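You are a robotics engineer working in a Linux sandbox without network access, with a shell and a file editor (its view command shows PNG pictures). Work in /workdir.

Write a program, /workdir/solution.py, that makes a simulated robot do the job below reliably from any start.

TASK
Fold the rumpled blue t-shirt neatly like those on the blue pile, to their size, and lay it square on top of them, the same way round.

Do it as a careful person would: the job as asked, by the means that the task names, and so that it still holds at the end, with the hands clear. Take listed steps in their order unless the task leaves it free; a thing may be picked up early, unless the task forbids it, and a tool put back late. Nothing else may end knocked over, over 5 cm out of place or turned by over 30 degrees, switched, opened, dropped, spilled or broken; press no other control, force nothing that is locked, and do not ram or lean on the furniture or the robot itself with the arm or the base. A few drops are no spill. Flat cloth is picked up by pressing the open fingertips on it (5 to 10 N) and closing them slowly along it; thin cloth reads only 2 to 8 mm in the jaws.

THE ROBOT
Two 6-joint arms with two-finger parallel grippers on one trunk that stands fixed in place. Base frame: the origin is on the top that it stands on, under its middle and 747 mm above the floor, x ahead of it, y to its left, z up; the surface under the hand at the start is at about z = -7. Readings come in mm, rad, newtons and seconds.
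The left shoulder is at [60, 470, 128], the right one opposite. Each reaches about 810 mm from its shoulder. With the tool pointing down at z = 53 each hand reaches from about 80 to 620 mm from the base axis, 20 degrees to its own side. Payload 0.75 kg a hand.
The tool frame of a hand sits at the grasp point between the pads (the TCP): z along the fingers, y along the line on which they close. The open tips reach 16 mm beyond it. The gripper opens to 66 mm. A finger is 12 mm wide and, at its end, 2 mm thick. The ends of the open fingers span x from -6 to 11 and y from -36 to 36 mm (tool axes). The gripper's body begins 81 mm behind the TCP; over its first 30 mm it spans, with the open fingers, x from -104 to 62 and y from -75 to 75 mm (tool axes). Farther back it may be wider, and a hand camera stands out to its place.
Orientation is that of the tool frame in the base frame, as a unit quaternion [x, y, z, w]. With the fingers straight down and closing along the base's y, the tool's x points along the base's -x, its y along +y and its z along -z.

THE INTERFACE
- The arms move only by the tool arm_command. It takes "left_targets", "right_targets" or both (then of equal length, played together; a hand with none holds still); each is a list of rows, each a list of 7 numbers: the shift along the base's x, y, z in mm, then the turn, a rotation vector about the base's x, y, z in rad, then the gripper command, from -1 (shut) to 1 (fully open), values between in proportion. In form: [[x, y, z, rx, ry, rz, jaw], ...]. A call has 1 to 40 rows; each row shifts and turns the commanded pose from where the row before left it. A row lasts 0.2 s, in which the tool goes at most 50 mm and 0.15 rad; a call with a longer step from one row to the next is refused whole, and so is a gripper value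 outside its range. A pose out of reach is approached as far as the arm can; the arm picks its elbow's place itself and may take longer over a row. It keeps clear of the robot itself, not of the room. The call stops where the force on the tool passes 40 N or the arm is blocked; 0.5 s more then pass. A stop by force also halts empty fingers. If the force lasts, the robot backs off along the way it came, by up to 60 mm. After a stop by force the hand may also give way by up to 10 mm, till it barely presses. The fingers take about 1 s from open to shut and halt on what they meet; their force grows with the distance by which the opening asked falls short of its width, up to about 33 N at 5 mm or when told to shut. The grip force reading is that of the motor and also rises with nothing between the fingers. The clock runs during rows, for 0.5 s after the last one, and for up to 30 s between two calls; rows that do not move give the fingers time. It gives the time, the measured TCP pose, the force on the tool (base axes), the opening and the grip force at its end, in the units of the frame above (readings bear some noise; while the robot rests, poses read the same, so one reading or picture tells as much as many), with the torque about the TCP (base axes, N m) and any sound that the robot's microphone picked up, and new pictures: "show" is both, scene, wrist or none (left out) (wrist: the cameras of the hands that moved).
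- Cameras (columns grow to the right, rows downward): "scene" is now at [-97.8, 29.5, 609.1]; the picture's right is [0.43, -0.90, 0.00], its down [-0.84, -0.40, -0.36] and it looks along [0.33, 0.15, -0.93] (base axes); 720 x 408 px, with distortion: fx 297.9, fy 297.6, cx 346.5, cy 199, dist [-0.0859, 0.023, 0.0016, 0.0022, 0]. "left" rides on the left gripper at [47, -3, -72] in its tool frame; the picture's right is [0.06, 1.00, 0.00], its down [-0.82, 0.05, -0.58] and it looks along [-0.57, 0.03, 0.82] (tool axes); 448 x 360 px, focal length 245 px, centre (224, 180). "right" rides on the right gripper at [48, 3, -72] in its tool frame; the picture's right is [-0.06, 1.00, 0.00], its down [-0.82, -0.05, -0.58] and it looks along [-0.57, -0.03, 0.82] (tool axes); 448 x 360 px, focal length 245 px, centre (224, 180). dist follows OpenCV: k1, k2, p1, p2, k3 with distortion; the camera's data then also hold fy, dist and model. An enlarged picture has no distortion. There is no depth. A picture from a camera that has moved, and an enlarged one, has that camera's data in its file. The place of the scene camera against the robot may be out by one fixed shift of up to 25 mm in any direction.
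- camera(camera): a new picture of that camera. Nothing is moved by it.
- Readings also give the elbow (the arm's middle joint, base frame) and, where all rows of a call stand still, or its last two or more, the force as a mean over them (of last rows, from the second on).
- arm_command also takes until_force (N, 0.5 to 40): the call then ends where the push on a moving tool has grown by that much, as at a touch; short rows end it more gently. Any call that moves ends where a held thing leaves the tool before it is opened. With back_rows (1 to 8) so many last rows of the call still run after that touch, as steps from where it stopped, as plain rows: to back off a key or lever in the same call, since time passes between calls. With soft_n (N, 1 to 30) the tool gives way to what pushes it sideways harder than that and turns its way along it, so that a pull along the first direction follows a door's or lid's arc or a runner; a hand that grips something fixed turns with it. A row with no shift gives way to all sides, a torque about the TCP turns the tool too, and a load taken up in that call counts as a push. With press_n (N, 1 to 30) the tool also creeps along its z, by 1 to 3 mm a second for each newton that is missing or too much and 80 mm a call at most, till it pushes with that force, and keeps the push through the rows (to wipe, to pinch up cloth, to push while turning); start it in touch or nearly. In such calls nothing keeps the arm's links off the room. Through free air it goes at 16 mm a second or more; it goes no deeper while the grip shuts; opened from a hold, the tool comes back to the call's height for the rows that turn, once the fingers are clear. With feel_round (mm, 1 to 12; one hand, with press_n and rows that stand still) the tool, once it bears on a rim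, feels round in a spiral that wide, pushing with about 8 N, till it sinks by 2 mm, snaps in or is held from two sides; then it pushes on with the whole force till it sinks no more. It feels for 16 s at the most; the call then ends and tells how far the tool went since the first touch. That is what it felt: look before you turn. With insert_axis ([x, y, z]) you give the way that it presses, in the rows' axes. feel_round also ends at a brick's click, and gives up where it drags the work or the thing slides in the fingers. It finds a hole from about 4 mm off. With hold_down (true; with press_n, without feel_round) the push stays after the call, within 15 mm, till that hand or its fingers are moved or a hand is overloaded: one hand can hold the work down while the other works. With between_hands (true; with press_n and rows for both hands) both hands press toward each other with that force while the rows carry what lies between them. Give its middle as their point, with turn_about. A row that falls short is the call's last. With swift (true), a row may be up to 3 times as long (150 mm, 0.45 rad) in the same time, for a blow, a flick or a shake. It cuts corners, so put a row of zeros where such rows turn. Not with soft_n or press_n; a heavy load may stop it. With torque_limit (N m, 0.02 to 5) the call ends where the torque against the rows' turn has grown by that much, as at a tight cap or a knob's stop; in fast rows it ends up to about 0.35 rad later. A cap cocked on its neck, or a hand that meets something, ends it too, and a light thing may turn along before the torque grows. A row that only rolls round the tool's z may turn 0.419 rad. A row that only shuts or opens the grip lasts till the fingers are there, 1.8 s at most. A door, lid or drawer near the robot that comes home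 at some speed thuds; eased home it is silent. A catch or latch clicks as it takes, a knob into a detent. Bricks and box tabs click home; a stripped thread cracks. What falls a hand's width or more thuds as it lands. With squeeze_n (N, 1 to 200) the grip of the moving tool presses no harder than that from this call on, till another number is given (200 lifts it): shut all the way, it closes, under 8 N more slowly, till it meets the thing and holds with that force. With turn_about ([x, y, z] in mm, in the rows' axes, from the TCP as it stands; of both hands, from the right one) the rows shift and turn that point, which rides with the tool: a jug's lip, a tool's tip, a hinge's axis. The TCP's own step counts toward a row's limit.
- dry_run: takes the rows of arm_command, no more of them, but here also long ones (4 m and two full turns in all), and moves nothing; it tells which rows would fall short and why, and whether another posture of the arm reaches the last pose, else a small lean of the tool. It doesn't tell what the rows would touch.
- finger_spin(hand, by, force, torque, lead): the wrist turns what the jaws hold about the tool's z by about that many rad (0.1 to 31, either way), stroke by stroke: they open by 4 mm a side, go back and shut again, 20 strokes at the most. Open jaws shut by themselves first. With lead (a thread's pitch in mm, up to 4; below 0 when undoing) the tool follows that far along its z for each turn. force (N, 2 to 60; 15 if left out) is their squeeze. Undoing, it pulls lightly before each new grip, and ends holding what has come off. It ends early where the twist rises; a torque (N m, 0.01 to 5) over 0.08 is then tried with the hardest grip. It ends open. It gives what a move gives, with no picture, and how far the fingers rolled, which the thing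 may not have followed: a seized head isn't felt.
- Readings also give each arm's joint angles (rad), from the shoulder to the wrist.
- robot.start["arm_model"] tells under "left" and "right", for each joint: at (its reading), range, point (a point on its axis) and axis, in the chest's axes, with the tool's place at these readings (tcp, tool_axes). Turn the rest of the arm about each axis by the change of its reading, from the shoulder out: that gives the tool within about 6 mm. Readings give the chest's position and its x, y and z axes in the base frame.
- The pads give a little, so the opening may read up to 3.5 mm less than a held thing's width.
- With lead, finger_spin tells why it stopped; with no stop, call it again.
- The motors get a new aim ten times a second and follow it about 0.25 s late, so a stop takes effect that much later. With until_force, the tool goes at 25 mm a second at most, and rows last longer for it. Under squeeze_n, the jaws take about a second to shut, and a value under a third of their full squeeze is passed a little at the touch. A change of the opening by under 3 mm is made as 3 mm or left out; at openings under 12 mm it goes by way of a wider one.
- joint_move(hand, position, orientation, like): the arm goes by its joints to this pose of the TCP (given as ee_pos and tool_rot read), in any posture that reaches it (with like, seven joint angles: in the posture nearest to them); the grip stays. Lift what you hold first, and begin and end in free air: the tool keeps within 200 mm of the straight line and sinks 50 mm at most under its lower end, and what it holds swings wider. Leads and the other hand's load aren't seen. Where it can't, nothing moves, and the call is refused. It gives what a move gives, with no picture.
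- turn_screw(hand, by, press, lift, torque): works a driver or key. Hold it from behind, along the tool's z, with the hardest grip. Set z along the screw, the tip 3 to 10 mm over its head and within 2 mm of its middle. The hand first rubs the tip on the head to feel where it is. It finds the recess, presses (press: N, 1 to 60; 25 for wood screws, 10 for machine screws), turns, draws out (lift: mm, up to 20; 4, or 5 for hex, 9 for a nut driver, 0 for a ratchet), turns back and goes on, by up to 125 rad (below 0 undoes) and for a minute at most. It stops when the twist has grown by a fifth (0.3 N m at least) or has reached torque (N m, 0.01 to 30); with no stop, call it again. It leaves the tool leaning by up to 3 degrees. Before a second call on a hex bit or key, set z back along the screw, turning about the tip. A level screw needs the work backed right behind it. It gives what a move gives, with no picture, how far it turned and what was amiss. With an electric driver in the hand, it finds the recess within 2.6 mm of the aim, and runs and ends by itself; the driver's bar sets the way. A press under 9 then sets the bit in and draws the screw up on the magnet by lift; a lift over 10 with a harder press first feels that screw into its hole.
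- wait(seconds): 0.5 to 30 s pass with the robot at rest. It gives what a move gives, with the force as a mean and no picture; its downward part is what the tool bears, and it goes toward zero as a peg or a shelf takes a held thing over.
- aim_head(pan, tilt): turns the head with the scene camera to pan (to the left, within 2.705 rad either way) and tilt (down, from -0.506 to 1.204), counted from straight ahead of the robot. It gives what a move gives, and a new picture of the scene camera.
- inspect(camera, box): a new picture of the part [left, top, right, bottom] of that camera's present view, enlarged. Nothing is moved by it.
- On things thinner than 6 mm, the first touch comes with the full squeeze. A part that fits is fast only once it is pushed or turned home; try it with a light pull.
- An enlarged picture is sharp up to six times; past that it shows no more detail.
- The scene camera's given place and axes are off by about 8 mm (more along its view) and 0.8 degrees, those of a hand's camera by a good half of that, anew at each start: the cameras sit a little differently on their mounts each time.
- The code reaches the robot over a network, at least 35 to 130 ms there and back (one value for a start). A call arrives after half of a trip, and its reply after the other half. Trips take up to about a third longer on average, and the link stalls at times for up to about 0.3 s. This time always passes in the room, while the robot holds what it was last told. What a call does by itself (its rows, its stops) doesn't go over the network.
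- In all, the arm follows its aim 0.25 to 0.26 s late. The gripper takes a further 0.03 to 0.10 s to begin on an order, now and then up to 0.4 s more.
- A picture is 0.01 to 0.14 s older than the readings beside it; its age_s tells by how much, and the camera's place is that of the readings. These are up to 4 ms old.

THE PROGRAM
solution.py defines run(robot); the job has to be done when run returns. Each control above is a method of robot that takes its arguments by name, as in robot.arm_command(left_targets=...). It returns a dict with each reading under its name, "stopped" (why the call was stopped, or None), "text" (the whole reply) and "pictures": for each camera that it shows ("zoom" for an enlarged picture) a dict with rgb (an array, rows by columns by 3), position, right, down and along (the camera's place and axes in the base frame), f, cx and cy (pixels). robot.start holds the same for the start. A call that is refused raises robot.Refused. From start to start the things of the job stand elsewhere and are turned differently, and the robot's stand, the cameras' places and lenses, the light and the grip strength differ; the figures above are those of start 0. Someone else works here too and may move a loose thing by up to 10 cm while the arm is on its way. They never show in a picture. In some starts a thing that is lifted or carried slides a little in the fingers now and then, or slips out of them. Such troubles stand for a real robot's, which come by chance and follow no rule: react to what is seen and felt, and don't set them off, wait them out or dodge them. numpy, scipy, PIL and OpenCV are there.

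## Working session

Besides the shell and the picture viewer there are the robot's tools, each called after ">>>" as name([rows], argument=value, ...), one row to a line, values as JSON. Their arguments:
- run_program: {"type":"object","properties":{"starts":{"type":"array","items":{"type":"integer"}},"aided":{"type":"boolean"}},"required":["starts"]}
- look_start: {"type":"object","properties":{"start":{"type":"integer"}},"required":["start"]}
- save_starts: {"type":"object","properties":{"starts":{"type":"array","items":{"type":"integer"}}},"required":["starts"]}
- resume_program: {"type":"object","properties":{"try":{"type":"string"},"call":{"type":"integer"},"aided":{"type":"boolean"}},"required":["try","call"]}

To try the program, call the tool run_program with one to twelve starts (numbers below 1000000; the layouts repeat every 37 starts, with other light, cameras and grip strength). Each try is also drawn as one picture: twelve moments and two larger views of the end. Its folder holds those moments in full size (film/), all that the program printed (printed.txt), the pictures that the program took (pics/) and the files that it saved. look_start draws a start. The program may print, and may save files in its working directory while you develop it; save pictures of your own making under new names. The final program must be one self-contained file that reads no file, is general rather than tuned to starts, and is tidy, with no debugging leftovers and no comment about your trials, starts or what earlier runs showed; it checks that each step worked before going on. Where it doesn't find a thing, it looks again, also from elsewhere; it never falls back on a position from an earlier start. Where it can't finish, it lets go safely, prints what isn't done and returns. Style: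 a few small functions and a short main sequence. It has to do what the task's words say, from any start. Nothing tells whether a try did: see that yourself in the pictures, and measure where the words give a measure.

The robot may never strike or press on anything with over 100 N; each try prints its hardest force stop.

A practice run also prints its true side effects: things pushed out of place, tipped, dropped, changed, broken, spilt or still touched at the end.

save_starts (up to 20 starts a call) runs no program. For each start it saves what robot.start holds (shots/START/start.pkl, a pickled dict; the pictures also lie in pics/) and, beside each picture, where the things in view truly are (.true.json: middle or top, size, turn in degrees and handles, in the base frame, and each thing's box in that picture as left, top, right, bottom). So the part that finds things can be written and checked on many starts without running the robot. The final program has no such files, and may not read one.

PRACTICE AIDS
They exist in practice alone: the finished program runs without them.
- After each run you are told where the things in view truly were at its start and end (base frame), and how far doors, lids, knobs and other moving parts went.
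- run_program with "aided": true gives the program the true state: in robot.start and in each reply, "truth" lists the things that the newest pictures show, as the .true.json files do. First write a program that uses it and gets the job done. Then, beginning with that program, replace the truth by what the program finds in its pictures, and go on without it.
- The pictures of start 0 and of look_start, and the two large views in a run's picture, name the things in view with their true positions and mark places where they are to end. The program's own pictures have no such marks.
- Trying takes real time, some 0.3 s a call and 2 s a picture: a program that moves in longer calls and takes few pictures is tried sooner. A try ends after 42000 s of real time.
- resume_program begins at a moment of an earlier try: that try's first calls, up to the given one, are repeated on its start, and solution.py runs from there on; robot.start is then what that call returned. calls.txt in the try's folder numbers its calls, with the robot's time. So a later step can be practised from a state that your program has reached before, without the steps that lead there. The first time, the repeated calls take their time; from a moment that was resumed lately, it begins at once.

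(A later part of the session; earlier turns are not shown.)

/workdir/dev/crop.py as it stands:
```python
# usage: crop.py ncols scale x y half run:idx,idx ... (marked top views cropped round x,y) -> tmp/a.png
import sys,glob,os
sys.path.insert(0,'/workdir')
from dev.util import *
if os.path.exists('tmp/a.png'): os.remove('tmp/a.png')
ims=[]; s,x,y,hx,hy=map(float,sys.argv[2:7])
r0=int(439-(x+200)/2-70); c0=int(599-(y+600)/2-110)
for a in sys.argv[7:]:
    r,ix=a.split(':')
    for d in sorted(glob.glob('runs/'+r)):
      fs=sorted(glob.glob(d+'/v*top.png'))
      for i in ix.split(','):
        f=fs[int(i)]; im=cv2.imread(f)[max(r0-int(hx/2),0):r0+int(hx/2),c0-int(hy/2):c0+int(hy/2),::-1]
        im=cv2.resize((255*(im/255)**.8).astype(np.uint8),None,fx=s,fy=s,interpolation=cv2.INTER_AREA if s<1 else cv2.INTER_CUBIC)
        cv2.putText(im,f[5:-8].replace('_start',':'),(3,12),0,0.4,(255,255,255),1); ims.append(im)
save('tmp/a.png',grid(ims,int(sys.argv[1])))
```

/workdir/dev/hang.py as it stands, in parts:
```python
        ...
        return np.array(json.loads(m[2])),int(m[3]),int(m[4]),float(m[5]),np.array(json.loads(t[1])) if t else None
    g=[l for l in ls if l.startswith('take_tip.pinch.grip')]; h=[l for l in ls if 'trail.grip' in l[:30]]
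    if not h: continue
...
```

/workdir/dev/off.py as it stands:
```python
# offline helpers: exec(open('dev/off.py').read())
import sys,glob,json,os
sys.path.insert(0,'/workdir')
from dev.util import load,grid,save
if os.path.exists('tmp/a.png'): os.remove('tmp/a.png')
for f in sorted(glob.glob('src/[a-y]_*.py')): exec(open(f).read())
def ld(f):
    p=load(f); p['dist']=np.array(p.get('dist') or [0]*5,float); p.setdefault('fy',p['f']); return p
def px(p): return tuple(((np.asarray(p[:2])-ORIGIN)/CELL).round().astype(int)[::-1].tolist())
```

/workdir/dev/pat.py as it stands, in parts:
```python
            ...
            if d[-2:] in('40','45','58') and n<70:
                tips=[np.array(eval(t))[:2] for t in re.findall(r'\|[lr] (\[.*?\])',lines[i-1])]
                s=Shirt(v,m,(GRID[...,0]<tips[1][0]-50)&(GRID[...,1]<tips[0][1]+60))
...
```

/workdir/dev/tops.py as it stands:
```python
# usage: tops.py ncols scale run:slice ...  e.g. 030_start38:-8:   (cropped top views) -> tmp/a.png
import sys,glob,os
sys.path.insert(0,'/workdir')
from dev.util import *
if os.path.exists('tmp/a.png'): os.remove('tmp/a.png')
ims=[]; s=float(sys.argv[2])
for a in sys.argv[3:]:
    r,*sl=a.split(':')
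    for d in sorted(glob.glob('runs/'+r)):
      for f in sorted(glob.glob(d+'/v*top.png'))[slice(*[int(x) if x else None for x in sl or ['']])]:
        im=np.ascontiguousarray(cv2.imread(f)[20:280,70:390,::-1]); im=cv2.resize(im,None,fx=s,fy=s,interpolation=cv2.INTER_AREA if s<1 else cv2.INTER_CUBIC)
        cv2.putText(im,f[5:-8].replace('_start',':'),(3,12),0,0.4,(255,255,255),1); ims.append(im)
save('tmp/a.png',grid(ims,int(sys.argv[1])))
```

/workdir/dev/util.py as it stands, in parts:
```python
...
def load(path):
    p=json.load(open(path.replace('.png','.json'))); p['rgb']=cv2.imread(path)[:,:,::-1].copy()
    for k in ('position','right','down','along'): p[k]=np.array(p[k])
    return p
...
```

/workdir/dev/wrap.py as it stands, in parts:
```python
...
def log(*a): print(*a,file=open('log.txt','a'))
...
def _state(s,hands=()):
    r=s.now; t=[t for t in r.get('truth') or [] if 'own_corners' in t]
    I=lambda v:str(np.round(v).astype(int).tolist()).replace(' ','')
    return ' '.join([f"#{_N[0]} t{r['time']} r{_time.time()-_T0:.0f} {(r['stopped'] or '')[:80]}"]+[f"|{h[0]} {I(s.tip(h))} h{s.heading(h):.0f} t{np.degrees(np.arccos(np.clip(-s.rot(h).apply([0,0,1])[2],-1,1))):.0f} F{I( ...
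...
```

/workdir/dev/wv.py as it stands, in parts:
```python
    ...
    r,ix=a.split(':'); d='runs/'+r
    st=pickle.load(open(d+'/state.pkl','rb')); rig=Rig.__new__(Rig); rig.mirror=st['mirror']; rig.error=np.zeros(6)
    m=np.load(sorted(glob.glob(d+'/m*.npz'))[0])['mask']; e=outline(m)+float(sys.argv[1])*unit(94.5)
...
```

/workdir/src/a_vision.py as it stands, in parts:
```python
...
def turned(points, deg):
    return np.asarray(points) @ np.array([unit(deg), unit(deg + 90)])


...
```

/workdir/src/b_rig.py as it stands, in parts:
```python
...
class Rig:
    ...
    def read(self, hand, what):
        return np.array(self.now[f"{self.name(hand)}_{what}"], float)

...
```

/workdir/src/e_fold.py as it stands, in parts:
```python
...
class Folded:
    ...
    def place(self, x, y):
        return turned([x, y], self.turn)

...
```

View /workdir/tmp/b.png

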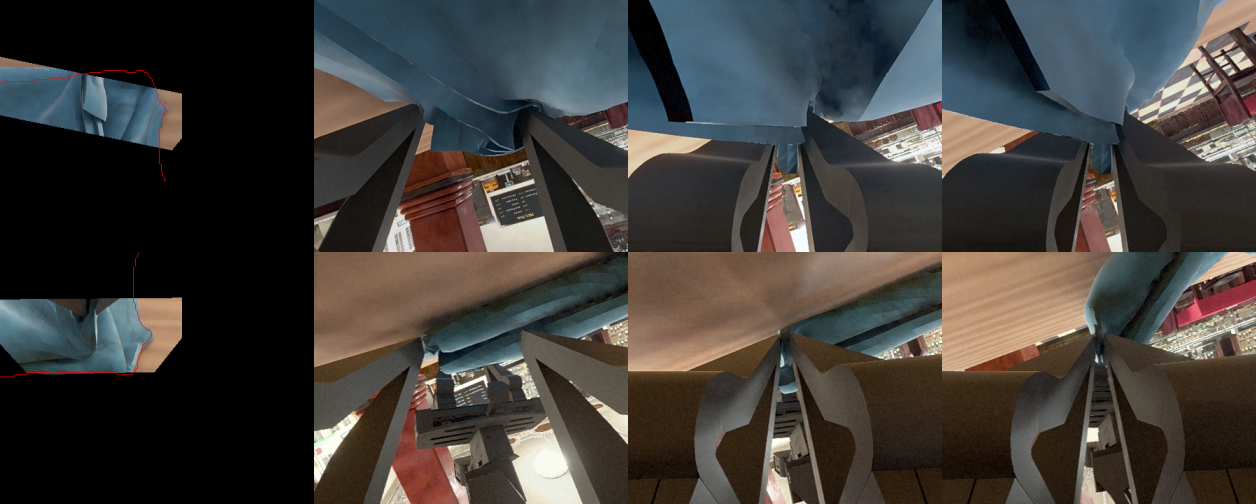

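View /workdir/tmp/a.png

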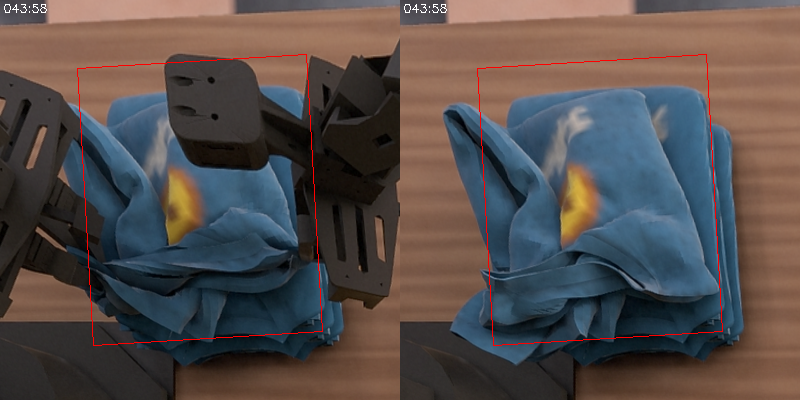

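```bash
cd /workdir; python3 dev/end.py 300 -1 '033_*' '034_*' '031_*' '038_*'
```

```text
(no output)
```

View /workdir/tmp/a.png

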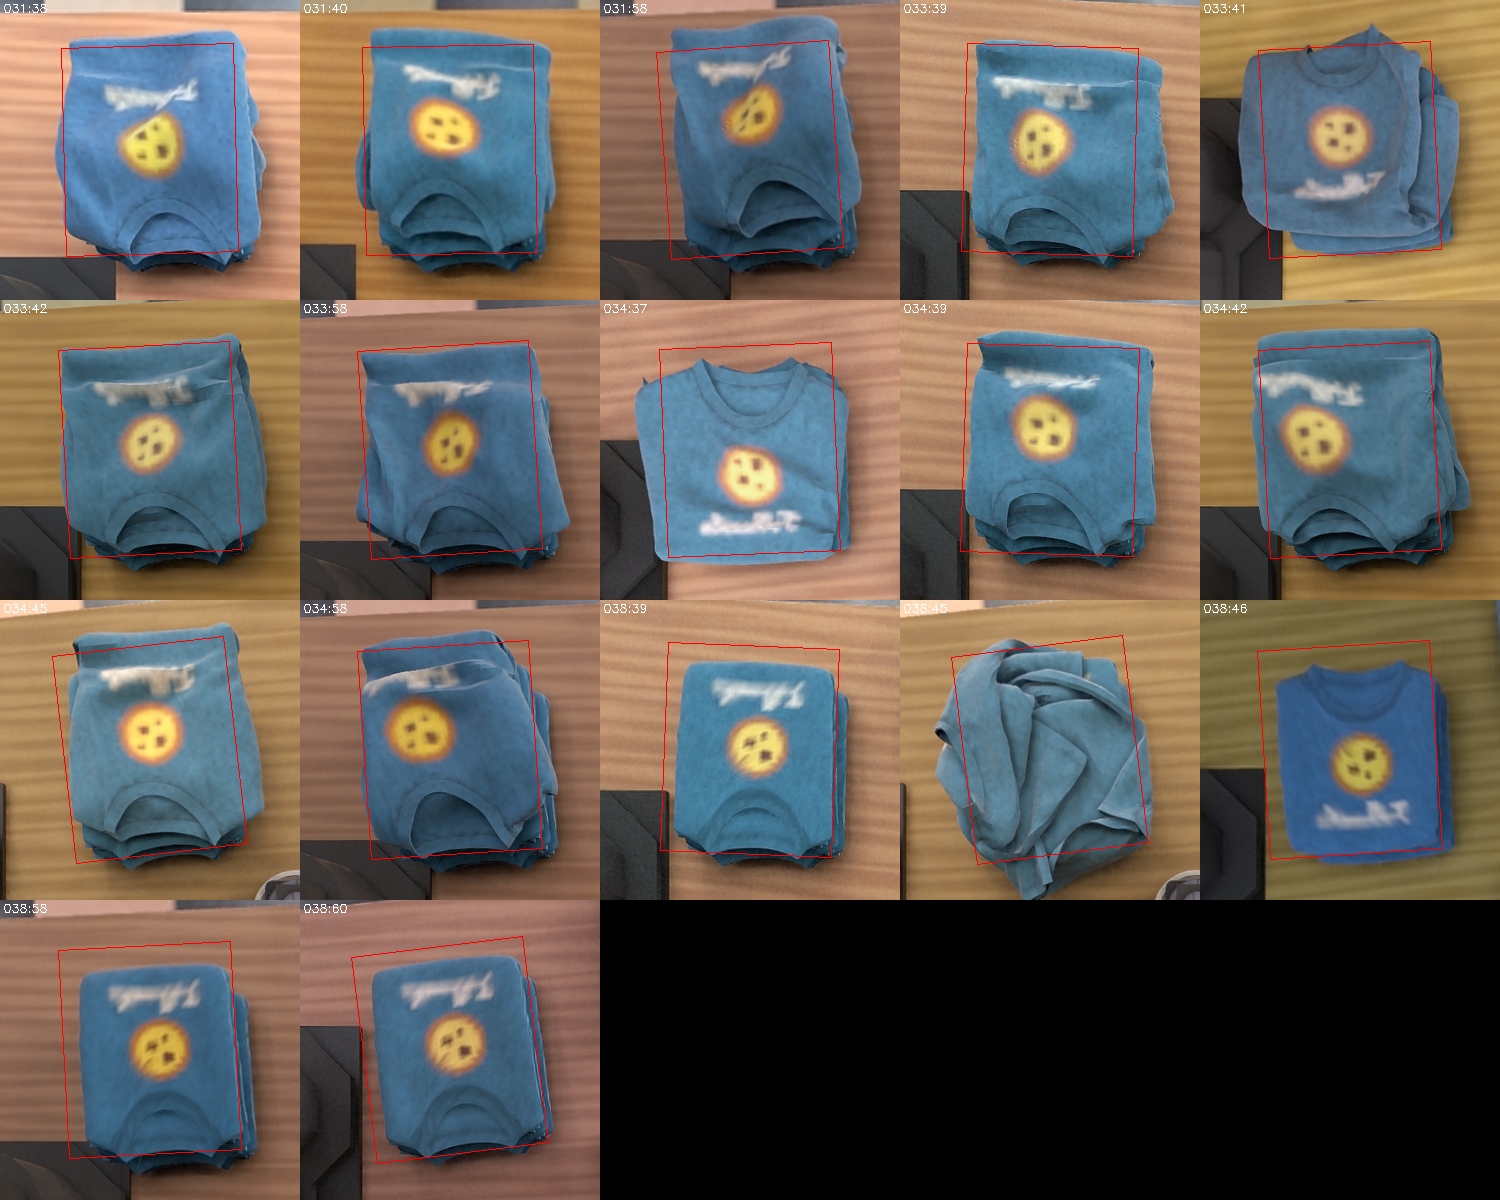

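```bash
cd /workdir; mkdir -p dev/v5 && cp src/*.py dev/v5/; sed -n '/^class Folded/,/^# ======/p' runs/034_start39/solution.py | sed '/^def fold_side/,/^def fold_half/{/^def fold_half/!d}' | sed -n '17,200p'; grep -A30 "== fold_half" runs/034_start39/log.txt | cut -c1-220 | sed 's/ r[0-9]*  / /'
```

```text
    def sides(self, y):
        """Where the near and the far side lie around a y."""
        return np.percentile(self.points[np.abs(self.points[:, 1] - y) < 35, 0], [1, 99]) + [-2, 2]

    def end_grips(self, far_hand, bite, inset):
        """Places for pinching the two corners of the left end."""
        near, far = self.sides(self.left - 30)
        grips = {}
        for hand in HANDS:
            x = far - inset if hand == far_hand else near + inset
            y = self.edge[np.abs(self.edge[:, 0] - x) < 6, 1].max()
            grips[hand] = self.place(x, y + 20 - bite), self.turn
        return grips


def carried(grips, shifts, heights, lean=0, toward=0):
    """The stage with the hands shifted from their grips, and their fingers leaning toward a direction."""
    shifts, heights = np.broadcast_to(shifts, (2, 2)), np.broadcast_to(heights, 2)
    return {h: ([*(grips[h][0] + v), z], grips[h][1], lean * unit(toward - grips[h][1])[1])
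            for h, v, z in zip(HANDS, shifts, heights)}


def fold_half(rig):
    """Draw the strip within reach of both hands and fold its hem up, to the length of the pile."""
    strip = Folded(rig, 10)
    grips = strip.end_grips(L, 26, 15)
    rig.pinch(grips)
    fold = min(rig.pile.side - 60, 50 if abs(rig.pile.collar) > 90 else 0)
    draw = max(fold - strip.place(strip.near, strip.right + rig.pile.length)[1], 0)

    def stage(x, y, z):
        return carried(grips, strip.place(x, y), rig.table + z)
    rig.move(stage(0, -40, 110), stage(0, draw - 85, 150), step=25)
    now = Folded(rig, 10, strip.turn)
    drift = np.clip(now.sides(now.right + 60)[0] - strip.sides(strip.right + 60)[0], -25, 25)
    draw += np.clip(now.right - strip.right - draw, -25, 25)
    upper = strip.left - strip.right - rig.pile.length - 5
    rig.move(stage(drift / 2, draw - upper, 150), stage(drift, draw - 1.6 * upper, 100),
             stage(drift, draw - 2 * upper + 15, 40), step=25)
    rig.move(stage(drift, draw - 2 * upper, 24), step=10)
    rig.release(HANDS, strip.turn - 90)
    rig.park()
    return Folded(rig, 16, strip.turn)


def stack(rig, shirt):
    """Lift the folded shirt by its fold and draw it over the pile till its print lies above theirs."""
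    pile = rig.pile = Pile(rig, rig.pile.top)
    swing = wrap(pile.collar - shirt.turn - 90)
    far, near = HANDS if swing > 0 else HANDS[::-1]
    grips = shirt.end_grips(far, 26, 20)
    rig.pitch[near] = 40
    rig.pinch(grips, lean=10 * (swing > 0), toward=shirt.turn - 90)
    half = (grips[far][0] - grips[near][0]) @ unit(shirt.turn) / 2
    clear = (grips[L][0] + grips[R][0]) / 2 + shirt.place(0, -20)

    def stage(place, z, part=1):
        heading = shirt.turn + part * swing
        points = {far: place + half * unit(heading), near: place - half * unit(heading)}
        bearings = {h: angle(points[h] - SHOULDER[h][:2]) for h in HANDS}
        return {h: ([*points[h], pile.top + z], np.clip(heading, b - 158, b + 158)) for h, b in bearings.items()}

    def over(back, z, aside=0):
        return stage(pile.middle + turned([back + 10 - pile.length / 2, aside], pile.collar), z)
    rig.move(stage(clear, 90, 0), stage(clear, 200, 0), stage([220, 80], 245, 0.6), over(240, 235), step=30)
    rig.move(over(240, 205), step=12)
    rig.move(over(240, 160), step=15)
    rig.move(over(160, 152), over(115, 120), over(78, 75), step=20)
    rig.move(over(42, 30), step=15)
    offset = pile.offset(rig)
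    along, across = np.clip([30, 0] if offset is None else offset, [10, -12], [45, 12])
    rig.move(over(35 - along, 16, -across), step=8)
    rig.release(HANDS)
    rig.park()


# ================================================================ DEV ONLY
== fold_half
FOLDED turn -4.188710408994922 near,far,right,left [ 204.  382. -325.  101.] size 178 426
pinch.press.move #97 t183.2 |l [359,74,43] h-4 t3 F[0,-2,4] g40.3 |r [224,77,43] h-5 t23 F[-2,-11,0] g40.2  T[[265,82,3],[332,67,0],[216,-261,3],[289,-254,13],[253,-335,-5]]
pinch.press.move #98 t184.4 |l [364,73,4] h-4 t3 F[2,-3,3] g40.3 |r [227,83,6] h-4 t21 F[-1,4,4] g40.2  T[[266,82,4],[332,67,0],[216,-261,3],[289,-254,13],[253,-335,-5]]
pinch.press.grip #99 t186.0 |l [365,72,-4] h-4 t3 F[2,-2,12] g40.0 |r [230,85,-2] h-4 t21 F[-1,9,12] g40.6  T[[268,83,6],[333,66,0],[216,-261,3],[289,-254,13],[253,-335,-5]]
pinch.press.grip #100 t187.6 |l [365,72,-4] h-4 t3 F[1,-1,11] g40.0 |r [230,85,-2] h-4 t21 F[-1,4,11] g40.6  T[[268,83,6],[333,66,0],[216,-261,3],[289,-254,13],[253,-335,-5]]
fold_half.pinch.grip #101 t189.0 |l [364,69,-4] h-4 t3 F[3,-4,12] g3.2 |r [234,84,-1] h-4 t21 F[-1,-1,11] g3.5  T[[263,85,22],[333,73,2],[214,-243,3],[288,-235,13],[250,-317,-5]]
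fold_half.pinch.shift #102 t189.9 |l [358,78,2] h-4 t5 F[-2,3,-6] g3.1 |r [232,80,12] h-4 t21 F[-2,-12,-2] g3.3  T[[261,81,33],[327,80,8],[214,-243,3],[288,-235,13],[250,-317,-5]]
fold_half.move #103 t192.6 |l [373,137,152] h-4 t9 F[9,-10,2] g3.1 |r [236,154,152] h-5 t31 F[-4,-16,-4] g3.3  T[[258,130,155],[341,135,161],[219,-111,2],[293,-103,13],[256,-185,-5]]
FOLDED turn -4.188710408994922 near,far,right,left [ 197.  379. -173.  168.] size 182 342
fold_half.move #105 t196.2 |l [337,-129,41] h-4 t27 F[-9,16,0] g3.0 |r [203,-128,33] h-4 t23 F[3,11,-2] g3.3  T[[226,-143,47],[304,-131,45],[219,-116,0],[294,-108,9],[256,-188,-5]]
fold_half.move #106 t197.9 |l [338,-156,19] h-4 t31 F[-7,14,2] g3.0 |r [202,-145,21] h-4 t27 F[2,10,-2] g3.3  T[[225,-160,34],[305,-158,26],[218,-126,-3],[293,-120,10],[256,-197,-5]]
fold_half.release.grip #107 t199.1 |l [339,-156,19] h-4 t31 F[-7,18,1] g26.0 |r [201,-145,21] h-4 t28 F[2,10,-2] g26.3  T[[226,-158,32],[306,-165,30],[218,-125,-2],[293,-119,10],[256,-197,-5]]
fold_half.release.move #108 t200.1 |l [336,-181,22] h-4 t36 F[-9,18,2] g26.0 |r [197,-169,26] h-4 t21 F[2,6,-5] g26.3  T[[224,-175,8],[302,-181,16],[218,-126,-1],[293,-119,10],[256,-197,-5]]
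fold_half.release.move #109 t201.5 |l [332,-160,87] h-4 t35 F[4,-10,-2] g26.0 |r [181,-170,115] h-4 t18 F[0,1,-7] g26.3  T[[225,-176,4],[303,-180,15],[218,-125,-1],[293,-119,10],[256,-197,-5]]
fold_half.park.move #110 t205.6 |l [300,476,266] h-45 t4 F[-1,0,-7] g26.0 |r [299,-474,250] h45 t3 F[-6,0,-7] g26.3  T[[225,-176,4],[303,-180,15],[218,-125,-1],[293,-119,10],[256,-197,-5]]
FOLDED turn -4.188710408994922 near,far,right,left [ 191.  373. -183.   27.] size 182 210
== stack
pinch.press.move #113 t209.2 |l [354,-3,46] h-4 t8 F[3,-4,3] g40.0 |r [222,2,43] h-5 t40 F[1,2,3] g40.3  T[[225,-176,4],[303,-180,15],[218,-125,-1],[293,-119,10],[256,-197,-5]]
pinch.press.move #114 t210.4 |l [350,-9,3] h-5 t10 F[3,-4,4] g40.0 |r [222,4,3] h-4 t40 F[0,4,5] g40.3  T[[224,-175,4],[303,-180,14],[218,-125,-1],[293,-119,10],[256,-197,-5]]
pinch.press.grip #115 t212.0 |l [350,-10,-3] h-5 t10 F[0,1,13] g40.8 |r [223,4,0] h-3 t40 F[-5,4,12] g40.3  T[[223,-174,5],[303,-179,14],[218,-125,-1],[293,-119,10],[256,-197,-5]]
stack.pinch.grip #116 t213.4 |l [351,-14,-4] h-4 t11 F[0,0,12] g4.1 |r [229,4,1] h-3 t41 F[-1,8,16] g6.3  T[[221,-161,3],[304,-171,14],[219,-116,-1],[295,-111,10],[257,-188,-4]]
stack.pinch.shift #117 t214.2 |l [346,-7,1] h-4 t9 F[-3,3,-5] g4.0 |r [226,-4,8] h-3 t41 F[0,0,-3] g5.6  T[[230,-165,3],[313,-167,13],[224,-119,-2],[299,-108,10],[267,-189,-4]]
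stack.move #118 t220.3 |l [57,295,314] h65 t3 F[0,-7,5] g3.9 |r [51,176,301] h88 t49 F[0,-17,-8] g5.4  T[[66,177,117],[80,282,150],[21,209,164],[36,256,159],[24,262,105]]
stack.move #119 t221.9 |l [51,307,257] h65 t0 F[-1,-5,7] g3.9 |r [45,174,263] h88 t46 F[0,5,4] g5.4  T[[65,161,79],[80,282,95],[29,199,116],[39,246,114],[33,242,54]]
stack.move #120 t223.3 |l [51,305,214] h65 t0 F[0,-8,4] g3.9 |r [46,172,216] h88 t40 F[-1,4,3] g5.4  T[[67,160,38],[76,279,57],[29,199,73],[40,244,72],[27,239,12]]
stack.move #121 t226.2 |l [212,300,130] h88 t1 F[-1,-2,4] g3.9 |r [207,165,126] h88 t39 F[0,3,4] g5.4  T[[76,150,51],[91,287,65],[97,196,71],[102,242,64],[57,234,30]]
stack.move #122 t227.9 |l [249,297,83] h88 t0 F[0,-2,4] g3.9 |r [241,165,85] h88 t39 F[-3,-3,5] g5.4  T[[88,145,58],[108,286,62],[114,192,73],[116,238,65],[65,229,46]]
OFFSET [ 27. -18.]
stack.move #124 t229.8 |l [279,289,64] h88 t1 F[-9,5,3] g4.0 |r [273,157,77] h89 t40 F[-2,5,9] g5.4  T[[112,135,59],[133,280,62],[141,184,72],[142,229,66],[88,223,57]]
stack.release.grip #125 t230.8 |l [281,290,63] h88 t1 F[-5,4,-1] g25.9 |r [282,153,73] h88 t40 F[2,5,6] g26.3  T[[112,135,58],[132,280,61],[140,183,72],[141,228,66],[88,223,57]]
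```

```bash
cd /workdir && python3 dev/crop.py 4 2 280 -20 150 170 034_start39:-1 034_start42:-1 034_start45:-1 034_start58:-1 034_start37:-1 033_start39:-1 033_start42:-1 033_start58:-1
```

```text
(no output)
```

View /workdir/tmp/a.png

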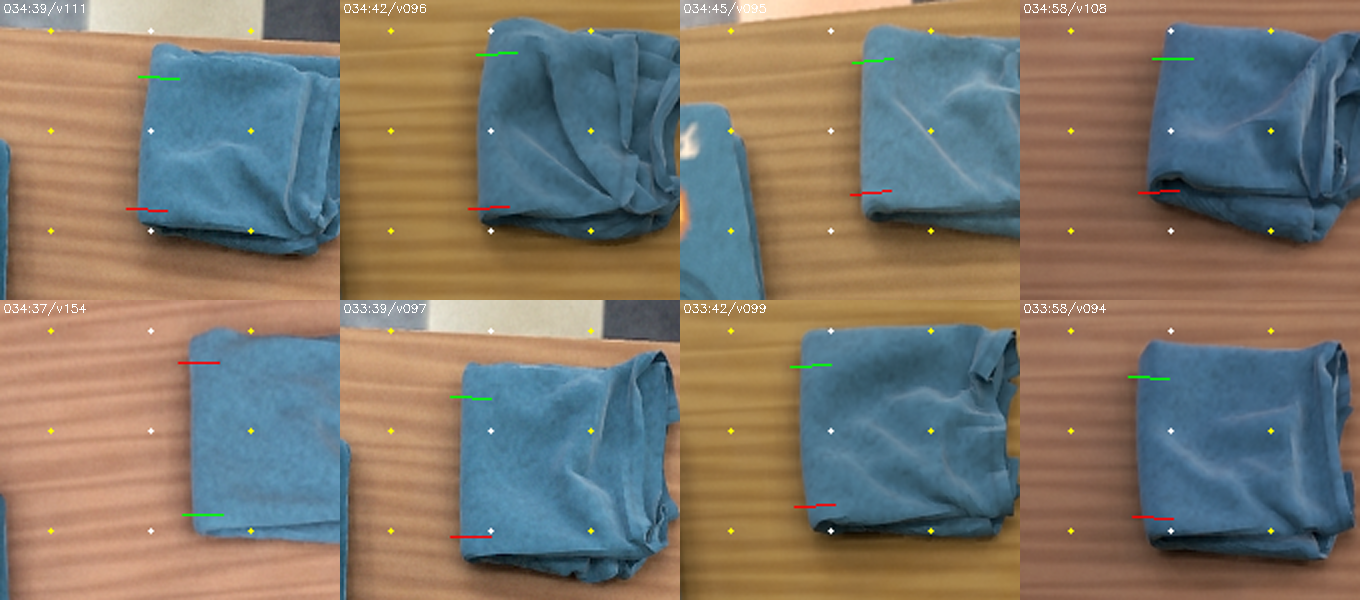

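```bash
cd /workdir && cat > dev/place.py <<'EOF'
# final placement in the true pile frame: place.py 'NNN_*' ...
exec(open('dev/off.py').read())
import pickle,re
def piletruth(n):
    for f in sorted(glob.glob('shots/*/pics/*scene.true.json')):
        if int(f.split('/')[1])%37==n%37:
            j=json.load(open(f)); j=j if isinstance(j,list) else j.get('things',j)
            t=[t for t in j if 'folded' in t['name'] and 'own_corners' not in t]
            if t:
                t=max(t,key=lambda t:t['centre'][2])
                if t['centre'][2]>38: return t
for d in sorted(sum([glob.glob('runs/'+a) for a in sys.argv[1:]],[])):
    s=open(d+'/log.txt').read()
    if '== stack' not in s: continue
    st=pickle.load(open(d+'/state.pkl','rb')); P=st['pile']; mid,col=P['middle'],P['collar']; err=''
    m=re.findall(r'TRUEPILE (.*)',s); t=eval(m[-1]) if m else piletruth(int(d.split('start')[1]))
    if t: c=np.array(t['centre'][:2])*st['mirror'][:2]; err=turned(mid-c,-col).round(); mid=c
    ls=[l for l in s[s.rindex('== stack'):].split('\n') if ' T[' in l]
    def pts(l): return turned(np.array(eval(l[l.index(' T[')+2:]))[:,:2]-mid,-col).round().astype(int)
    def hands(l): 
        a=np.array([eval(x) for x in re.findall(r'\|[lr] (\[.*?\])',l)]); return np.c_[turned(a[:,:2]-mid,-col),a[:,2]-P['top']].round().astype(int)
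    mv=[l for l in ls if re.match(r'stack\.(move|settle)',l) and '|l' in l and '|r' in l]
    if len(mv)<4: continue
    e=pts(ls[-1]); a=mv[2]
    print(d[5:].replace('_start',':'),'err',err,'hang',hands(a).tolist(),'neck',pts(a)[4],'| end',hands(mv[-1])[:,:2].tolist(),'hem',e[:2].tolist(),'neck',e[4])
EOF
python3 dev/place.py '031_*' '033_*' '034_*' | sed 's/, /,/g; s/  */ /g'
```

```text
031:38 err [-1. -1.] hang [[140,-67,196],[124,69,195]] neck [147 1] | end [[-96,-67],[-113,68]] hem [[0,98],[39,-69]] neck [108 25]
031:40 err [-0. 1.] hang [[132,-69,195],[135,72,208]] neck [152 12] | end [[-104,-64],[-99,70]] hem [[67,97],[61,-91]] neck [85 1]
031:58 err [-1. -1.] hang [[139,-68,195],[127,73,205]] neck [143 24] | end [[-96,-69],[-113,67]] hem [[-13,93],[48,-48]] neck [74 39]
033:39 err [-1. -1.] hang [[135,-72,161],[136,69,160]] neck [168 -10] | end [[-83,-63],[-85,77]] hem [[72,100],[87,-39]] neck [99 13]
033:41 err [-54. 52.] hang [[80,129,160],[83,-24,173]] neck [100 43] | end [[-146,127],[-141,-24]] hem [[-1,-44],[51,127]] neck [80 69]
033:42 err [-1. -2.] hang [[135,-73,160],[134,69,156]] neck [148 7] | end [[-76,-72],[-80,67]] hem [[56,109],[74,-47]] neck [100 17]
033:58 err [-2. -1.] hang [[138,-69,160],[134,72,167]] neck [146 4] | end [[-83,-71],[-87,68]] hem [[84,109],[87,-65]] neck [99 13]
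034:37 err [-5. 3.] hang [[126,86,160],[135,-69,156]] neck [145 2] | end [[-106,74],[-100,-76]] hem [[73,-29],[81,123]] neck [80 -3]
034:39 err [ 1. -1.] hang [[135,-69,161],[136,64,163]] neck [157 -2] | end [[-93,-60],[-91,72]] hem [[71,99],[52,-45]] neck [96 13]
034:42 err [-1. -2.] hang [[135,-80,160],[134,77,163]] neck [169 -1] | end [[-94,-83],[-99,69]] hem [[34,92],[36,-58]] neck [87 -9]
034:45 err [-0. 1.] hang [[133,-65,161],[137,67,162]] neck [153 6] | end [[-98,-70],[-95,59]] hem [[45,114],[50,-44]] neck [88 13]
034:58 err [-1. -1.] hang [[137,-66,159],[135,70,173]] neck [162 29] | end [[-94,-67],[-95,64]] hem [[67,97],[49,-75]] neck [105 11]
```

```bash
cd /workdir && f() { cut -c1-210 | sed 's/ r[0-9]*  / /; s/take_tip.//; s/pinch.press/pp/'; }; sed -n '6,22p' runs/039_start43/log.txt | f; echo; grep -A18 "== fold_half" runs/039_start41/log.txt | f | sed 's/ T\[\[\(.\{28\}\).*/ \1/'; echo; tail -16 runs/039_start45/log.txt | f | sed 's/ T\[.*//';  echo; tail -16 runs/039_start46/log.txt | f | sed 's/ T\[.*//'; python3 dev/tops.py 5 0.9 039_start43:0:1 039_start41:-1: 039_start45:-5: 039_start46::
```

```text
survey.press.grip #8 t12.7 |l [135,192,55] h-75 t0 F[0,-1,6] g20.0  T[[128,-168,-4],[176,-215,-4],[206,-244,0],[64,-116,-4],[177,-281,-4]]
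survey.park.move #9 t15.7 |l [299,476,236] h-46 t1 F[-5,0,-6] g20.0  T[[128,-168,-4],[176,-215,-4],[206,-244,0],[64,-116,-4],[177,-281,-4]]
survey 1.0 [ 3.68e+02 -4.00e-02] pile [137. 192.] -177.7 191 230 55.1 table -4.0
pp.move #12 t19.6 |r [39,-108,47] h69 t1 F[0,1,4] g40.0  T[[128,-168,-4],[176,-215,-4],[206,-244,0],[64,-116,-4],[177,-281,-4]]
pp.move #13 t20.8 |r [37,-106,3] h69 t0 F[-1,1,4] g40.0  T[[128,-168,-4],[176,-215,-4],[206,-244,0],[64,-116,-4],[177,-281,-4]]
pp.grip #14 t22.4 |r [37,-104,-6] h69 t1 F[0,-2,16] g40.0  T[[128,-168,-4],[176,-215,-4],[206,-244,0],[64,-115,-4],[177,-281,-4]]
pp.grip #15 t24.0 |r [37,-104,-6] h69 t1 F[1,1,10] g40.0  T[[128,-168,-4],[176,-215,-4],[206,-244,0],[64,-115,-4],[177,-281,-4]]
pinch.grip #16 t25.4 |r [37,-106,-7] h69 t1 F[1,-2,5] g0.0  T[[128,-168,-4],[176,-215,-4],[206,-244,1],[49,-106,-4],[176,-280,-4]]
pp.move #17 t26.2 |r [35,-112,-5] h69 t2 F[-2,1,1] g46.0  T[[128,-168,-4],[176,-215,-4],[206,-244,0],[66,-117,-3],[176,-280,-4]]
pp.grip #18 t27.8 |r [36,-107,-5] h68 t1 F[-1,-1,13] g54.1  T[[128,-168,-4],[176,-215,-4],[206,-244,0],[68,-116,-3],[176,-280,-4]]
pinch.grip #19 t29.2 |r [38,-108,-7] h69 t0 F[0,2,6] g0.0  T[[128,-168,-4],[176,-215,-4],[206,-244,1],[50,-106,-4],[176,-280,-4]]
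pp.move #20 t30.5 |r [37,-110,-5] h69 t1 F[-2,4,4] g65.3  T[[128,-168,-4],[176,-215,-4],[206,-244,0],[73,-118,-2],[176,-280,-4]]
pp.grip #21 t32.1 |r [37,-109,-5] h68 t0 F[-1,2,14] g66.0  T[[128,-168,-4],[176,-215,-4],[206,-244,0],[73,-118,-3],[176,-280,-4]]
pinch.grip #22 t33.7 |r [38,-109,-7] h69 t1 F[0,3,4] g0.0  T[[128,-168,-4],[176,-215,-4],[206,-244,0],[55,-108,-4],[176,-280,-4]]
OFFSET [0. 0.]
SETBACK the fingers did not catch the cloth
pick_up.release.grip #24 t35.5 |l [300,478,237] h-45 t1 F[-1,0,-1] g26.0 |r [38,-110,-7] h69 t1 F[1,2,3] g26.0  T[[128,-168,-4],[176,-215,-4],[206,-244,0],[62,-111,-4],[176,-280,-4]]

== fold_half
FOLDED turn 5.0 near,far,right,left [ 218.  402. -353.   75.] size 185 427
pp.move #87 t185.6 |l [231,100,55] h6 t40 F[-1,-2,4] g40.3 |r [360,99,43] h39 t27 F[-6,-16,-1] g40.5  340,96,4],[265,82,7],[351,-2
pp.move #88 t186.8 |l [235,98,7] h5 t36 F[-1,-2,7] g40.0 |r [368,108,6] h40 t21 F[-10,-20,-1] g40.5  340,96,3],[265,83,6],[351,-2
pp.grip #89 t188.4 |l [237,97,6] h5 t36 F[-3,1,12] g39.8 |r [373,115,4] h40 t22 F[-10,-18,8] g40.5  346,103,4],[268,82,6],[351,-
fold_half.pinch.grip #90 t189.9 |l [239,97,5] h5 t36 F[-1,3,8] g0.0 |r [380,113,4] h40 t23 F[6,9,10] g2.4  355,112,6],[269,103,6],[354,
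pp.move #91 t190.7 |l [240,102,6] h6 t36 F[2,5,12] g47.3  354,111,6],[273,87,6],[354,-
pp.grip #92 t192.3 |l [240,102,7] h6 t36 F[0,7,14] g53.0  354,110,6],[273,85,6],[354,-
fold_half.pinch.grip #93 t194.0 |l [236,99,5] h5 t36 F[0,2,5] g0.0  354,111,6],[267,105,7],[353,
pp.move #94 t194.8 |l [237,102,7] h6 t36 F[1,5,9] g45.5  354,111,5],[269,89,6],[354,-
pp.grip #95 t196.4 |l [237,100,7] h6 t36 F[-2,4,12] g64.7  354,110,3],[270,79,7],[354,-
fold_half.pinch.grip #96 t198.1 |l [235,100,4] h5 t35 F[-1,2,3] g0.0  355,111,3],[271,102,8],[353,
SETBACK the fingers did not catch the cloth

trail.park.move #79 t165.6 |r [305,-477,250] h46 t2 F[7,2,5] g26.4 
open_out.trail.move #80 t170.0 |l [243,-69,532] h-71 t81 F[-2,10,-9] g2.0 
open_out.trail.grip #81 t171.4 |l [244,-69,532] h-71 t82 F[-2,9,-10] g2.0 
open_out.trail.move #82 t174.3 |l [236,117,347] h-72 t10 F[-5,7,-8] g2.0 
pp.move #84 t177.3 |r [237,-133,43] h-12 t1 F[2,2,5] g40.4 
pp.move #85 t178.3 |r [238,-132,4] h-11 t0 F[1,3,3] g40.4 
pp.grip #86 t180.0 |r [240,-129,-3] h-11 t1 F[0,1,14] g39.6 
pinch.grip #87 t181.4 |r [239,-128,-4] h-11 t1 F[0,2,11] g0.0 
pp.move #88 t182.7 |r [238,-136,-2] h-11 t1 F[-1,-2,11] g52.8 
pp.grip #89 t184.3 |r [238,-136,-2] h-11 t1 F[1,-1,12] g52.8 
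pinch.grip #90 t185.9 |r [238,-135,-3] h-11 t1 F[1,2,4] g0.0 
pp.move #91 t187.2 |r [238,-136,-2] h-11 t1 F[1,0,3] g64.8 
pp.grip #92 t188.7 |r [241,-131,-3] h-11 t1 F[1,1,10] g64.8 
pinch.grip #93 t190.9 |r [240,-130,-4] h-12 t1 F[-2,-4,10] g0.0 
PILE MOVED 93 pinch.grip [ 0. -5.  0. -1.]
SETBACK the fingers did not catch the cloth

open_out.lay_out.move #116 t234.8 |l [389,217,14] h-79 t31 F[-10,0,-1] g2.9 |r [481,-251,10] h102 t30 F[-18,-2,2] g3.1 
shirt 0.89 [500. 188. 163.] 11.7 up 51348.0
HOLD spots [[115.0, 5.0], [-112.0, 424.0]] -> ([[152.0, 0.0], [105.0, 382.0]], ['right'])
open_out.release.grip #118 t236.3 |r [484,-258,9] h101 t31 F[-14,-4,5] g25.4 
open_out.release.move #119 t237.6 |r [510,-262,77] h101 t2 F[14,6,0] g25.9 
pp.move #120 t239.8 |r [291,-149,72] h69 t3 F[1,1,4] g40.0 
pp.move #121 t241.1 |r [290,-150,7] h69 t0 F[0,2,4] g40.0 
pp.grip #122 t242.6 |r [289,-150,0] h68 t0 F[-1,-1,20] g39.8 
open_out.pinch.grip #123 t243.8 |r [299,-155,0] h69 t1 F[6,-3,13] g0.0 
pp.move #124 t245.0 |r [274,-143,1] h69 t2 F[-4,1,3] g52.9 
pp.grip #125 t246.6 |r [275,-143,1] h68 t2 F[-4,0,21] g52.7 
open_out.pinch.grip #126 t248.1 |r [290,-152,0] h69 t0 F[8,-3,12] g0.0 
pp.move #127 t249.4 |r [269,-140,1] h69 t2 F[-7,3,7] g64.6 
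pp.grip #128 t250.9 |r [274,-142,1] h68 t2 F[-5,0,15] g65.2 
open_out.pinch.grip #129 t252.4 |r [289,-150,0] h68 t0 F[6,-6,9] g0.0 
SETBACK the fingers did not catch the cloth
```

View /workdir/tmp/a.png

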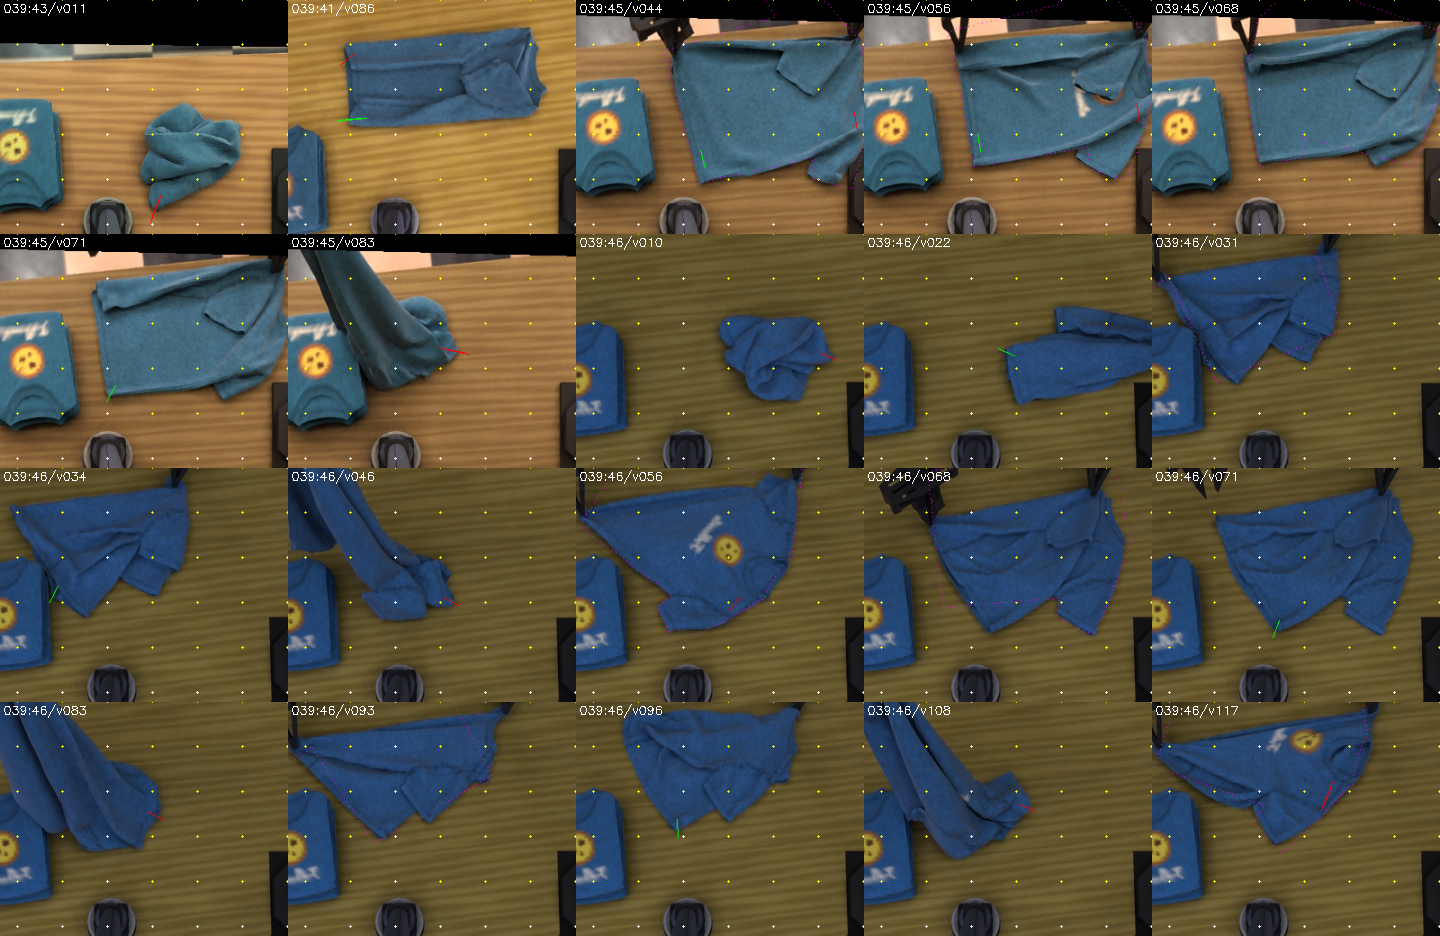

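```bash
cd /workdir && python3 dev/end.py 280 -2 '033_*' '034_*'; grep -n -A16 "def pinch" runs/034_start39/solution.py | head -5
```

```text
365:    def pinch(self, places, **leaning):
366-        """Pinch up the cloth, trying again more widely with a hand that comes up empty."""
367-        empty = places
368-        for opening in (40, 54, 66):
369-            self.table = (self.table + self.press(empty, opening, 8, self.table, **leaning) - 1) / 2
```

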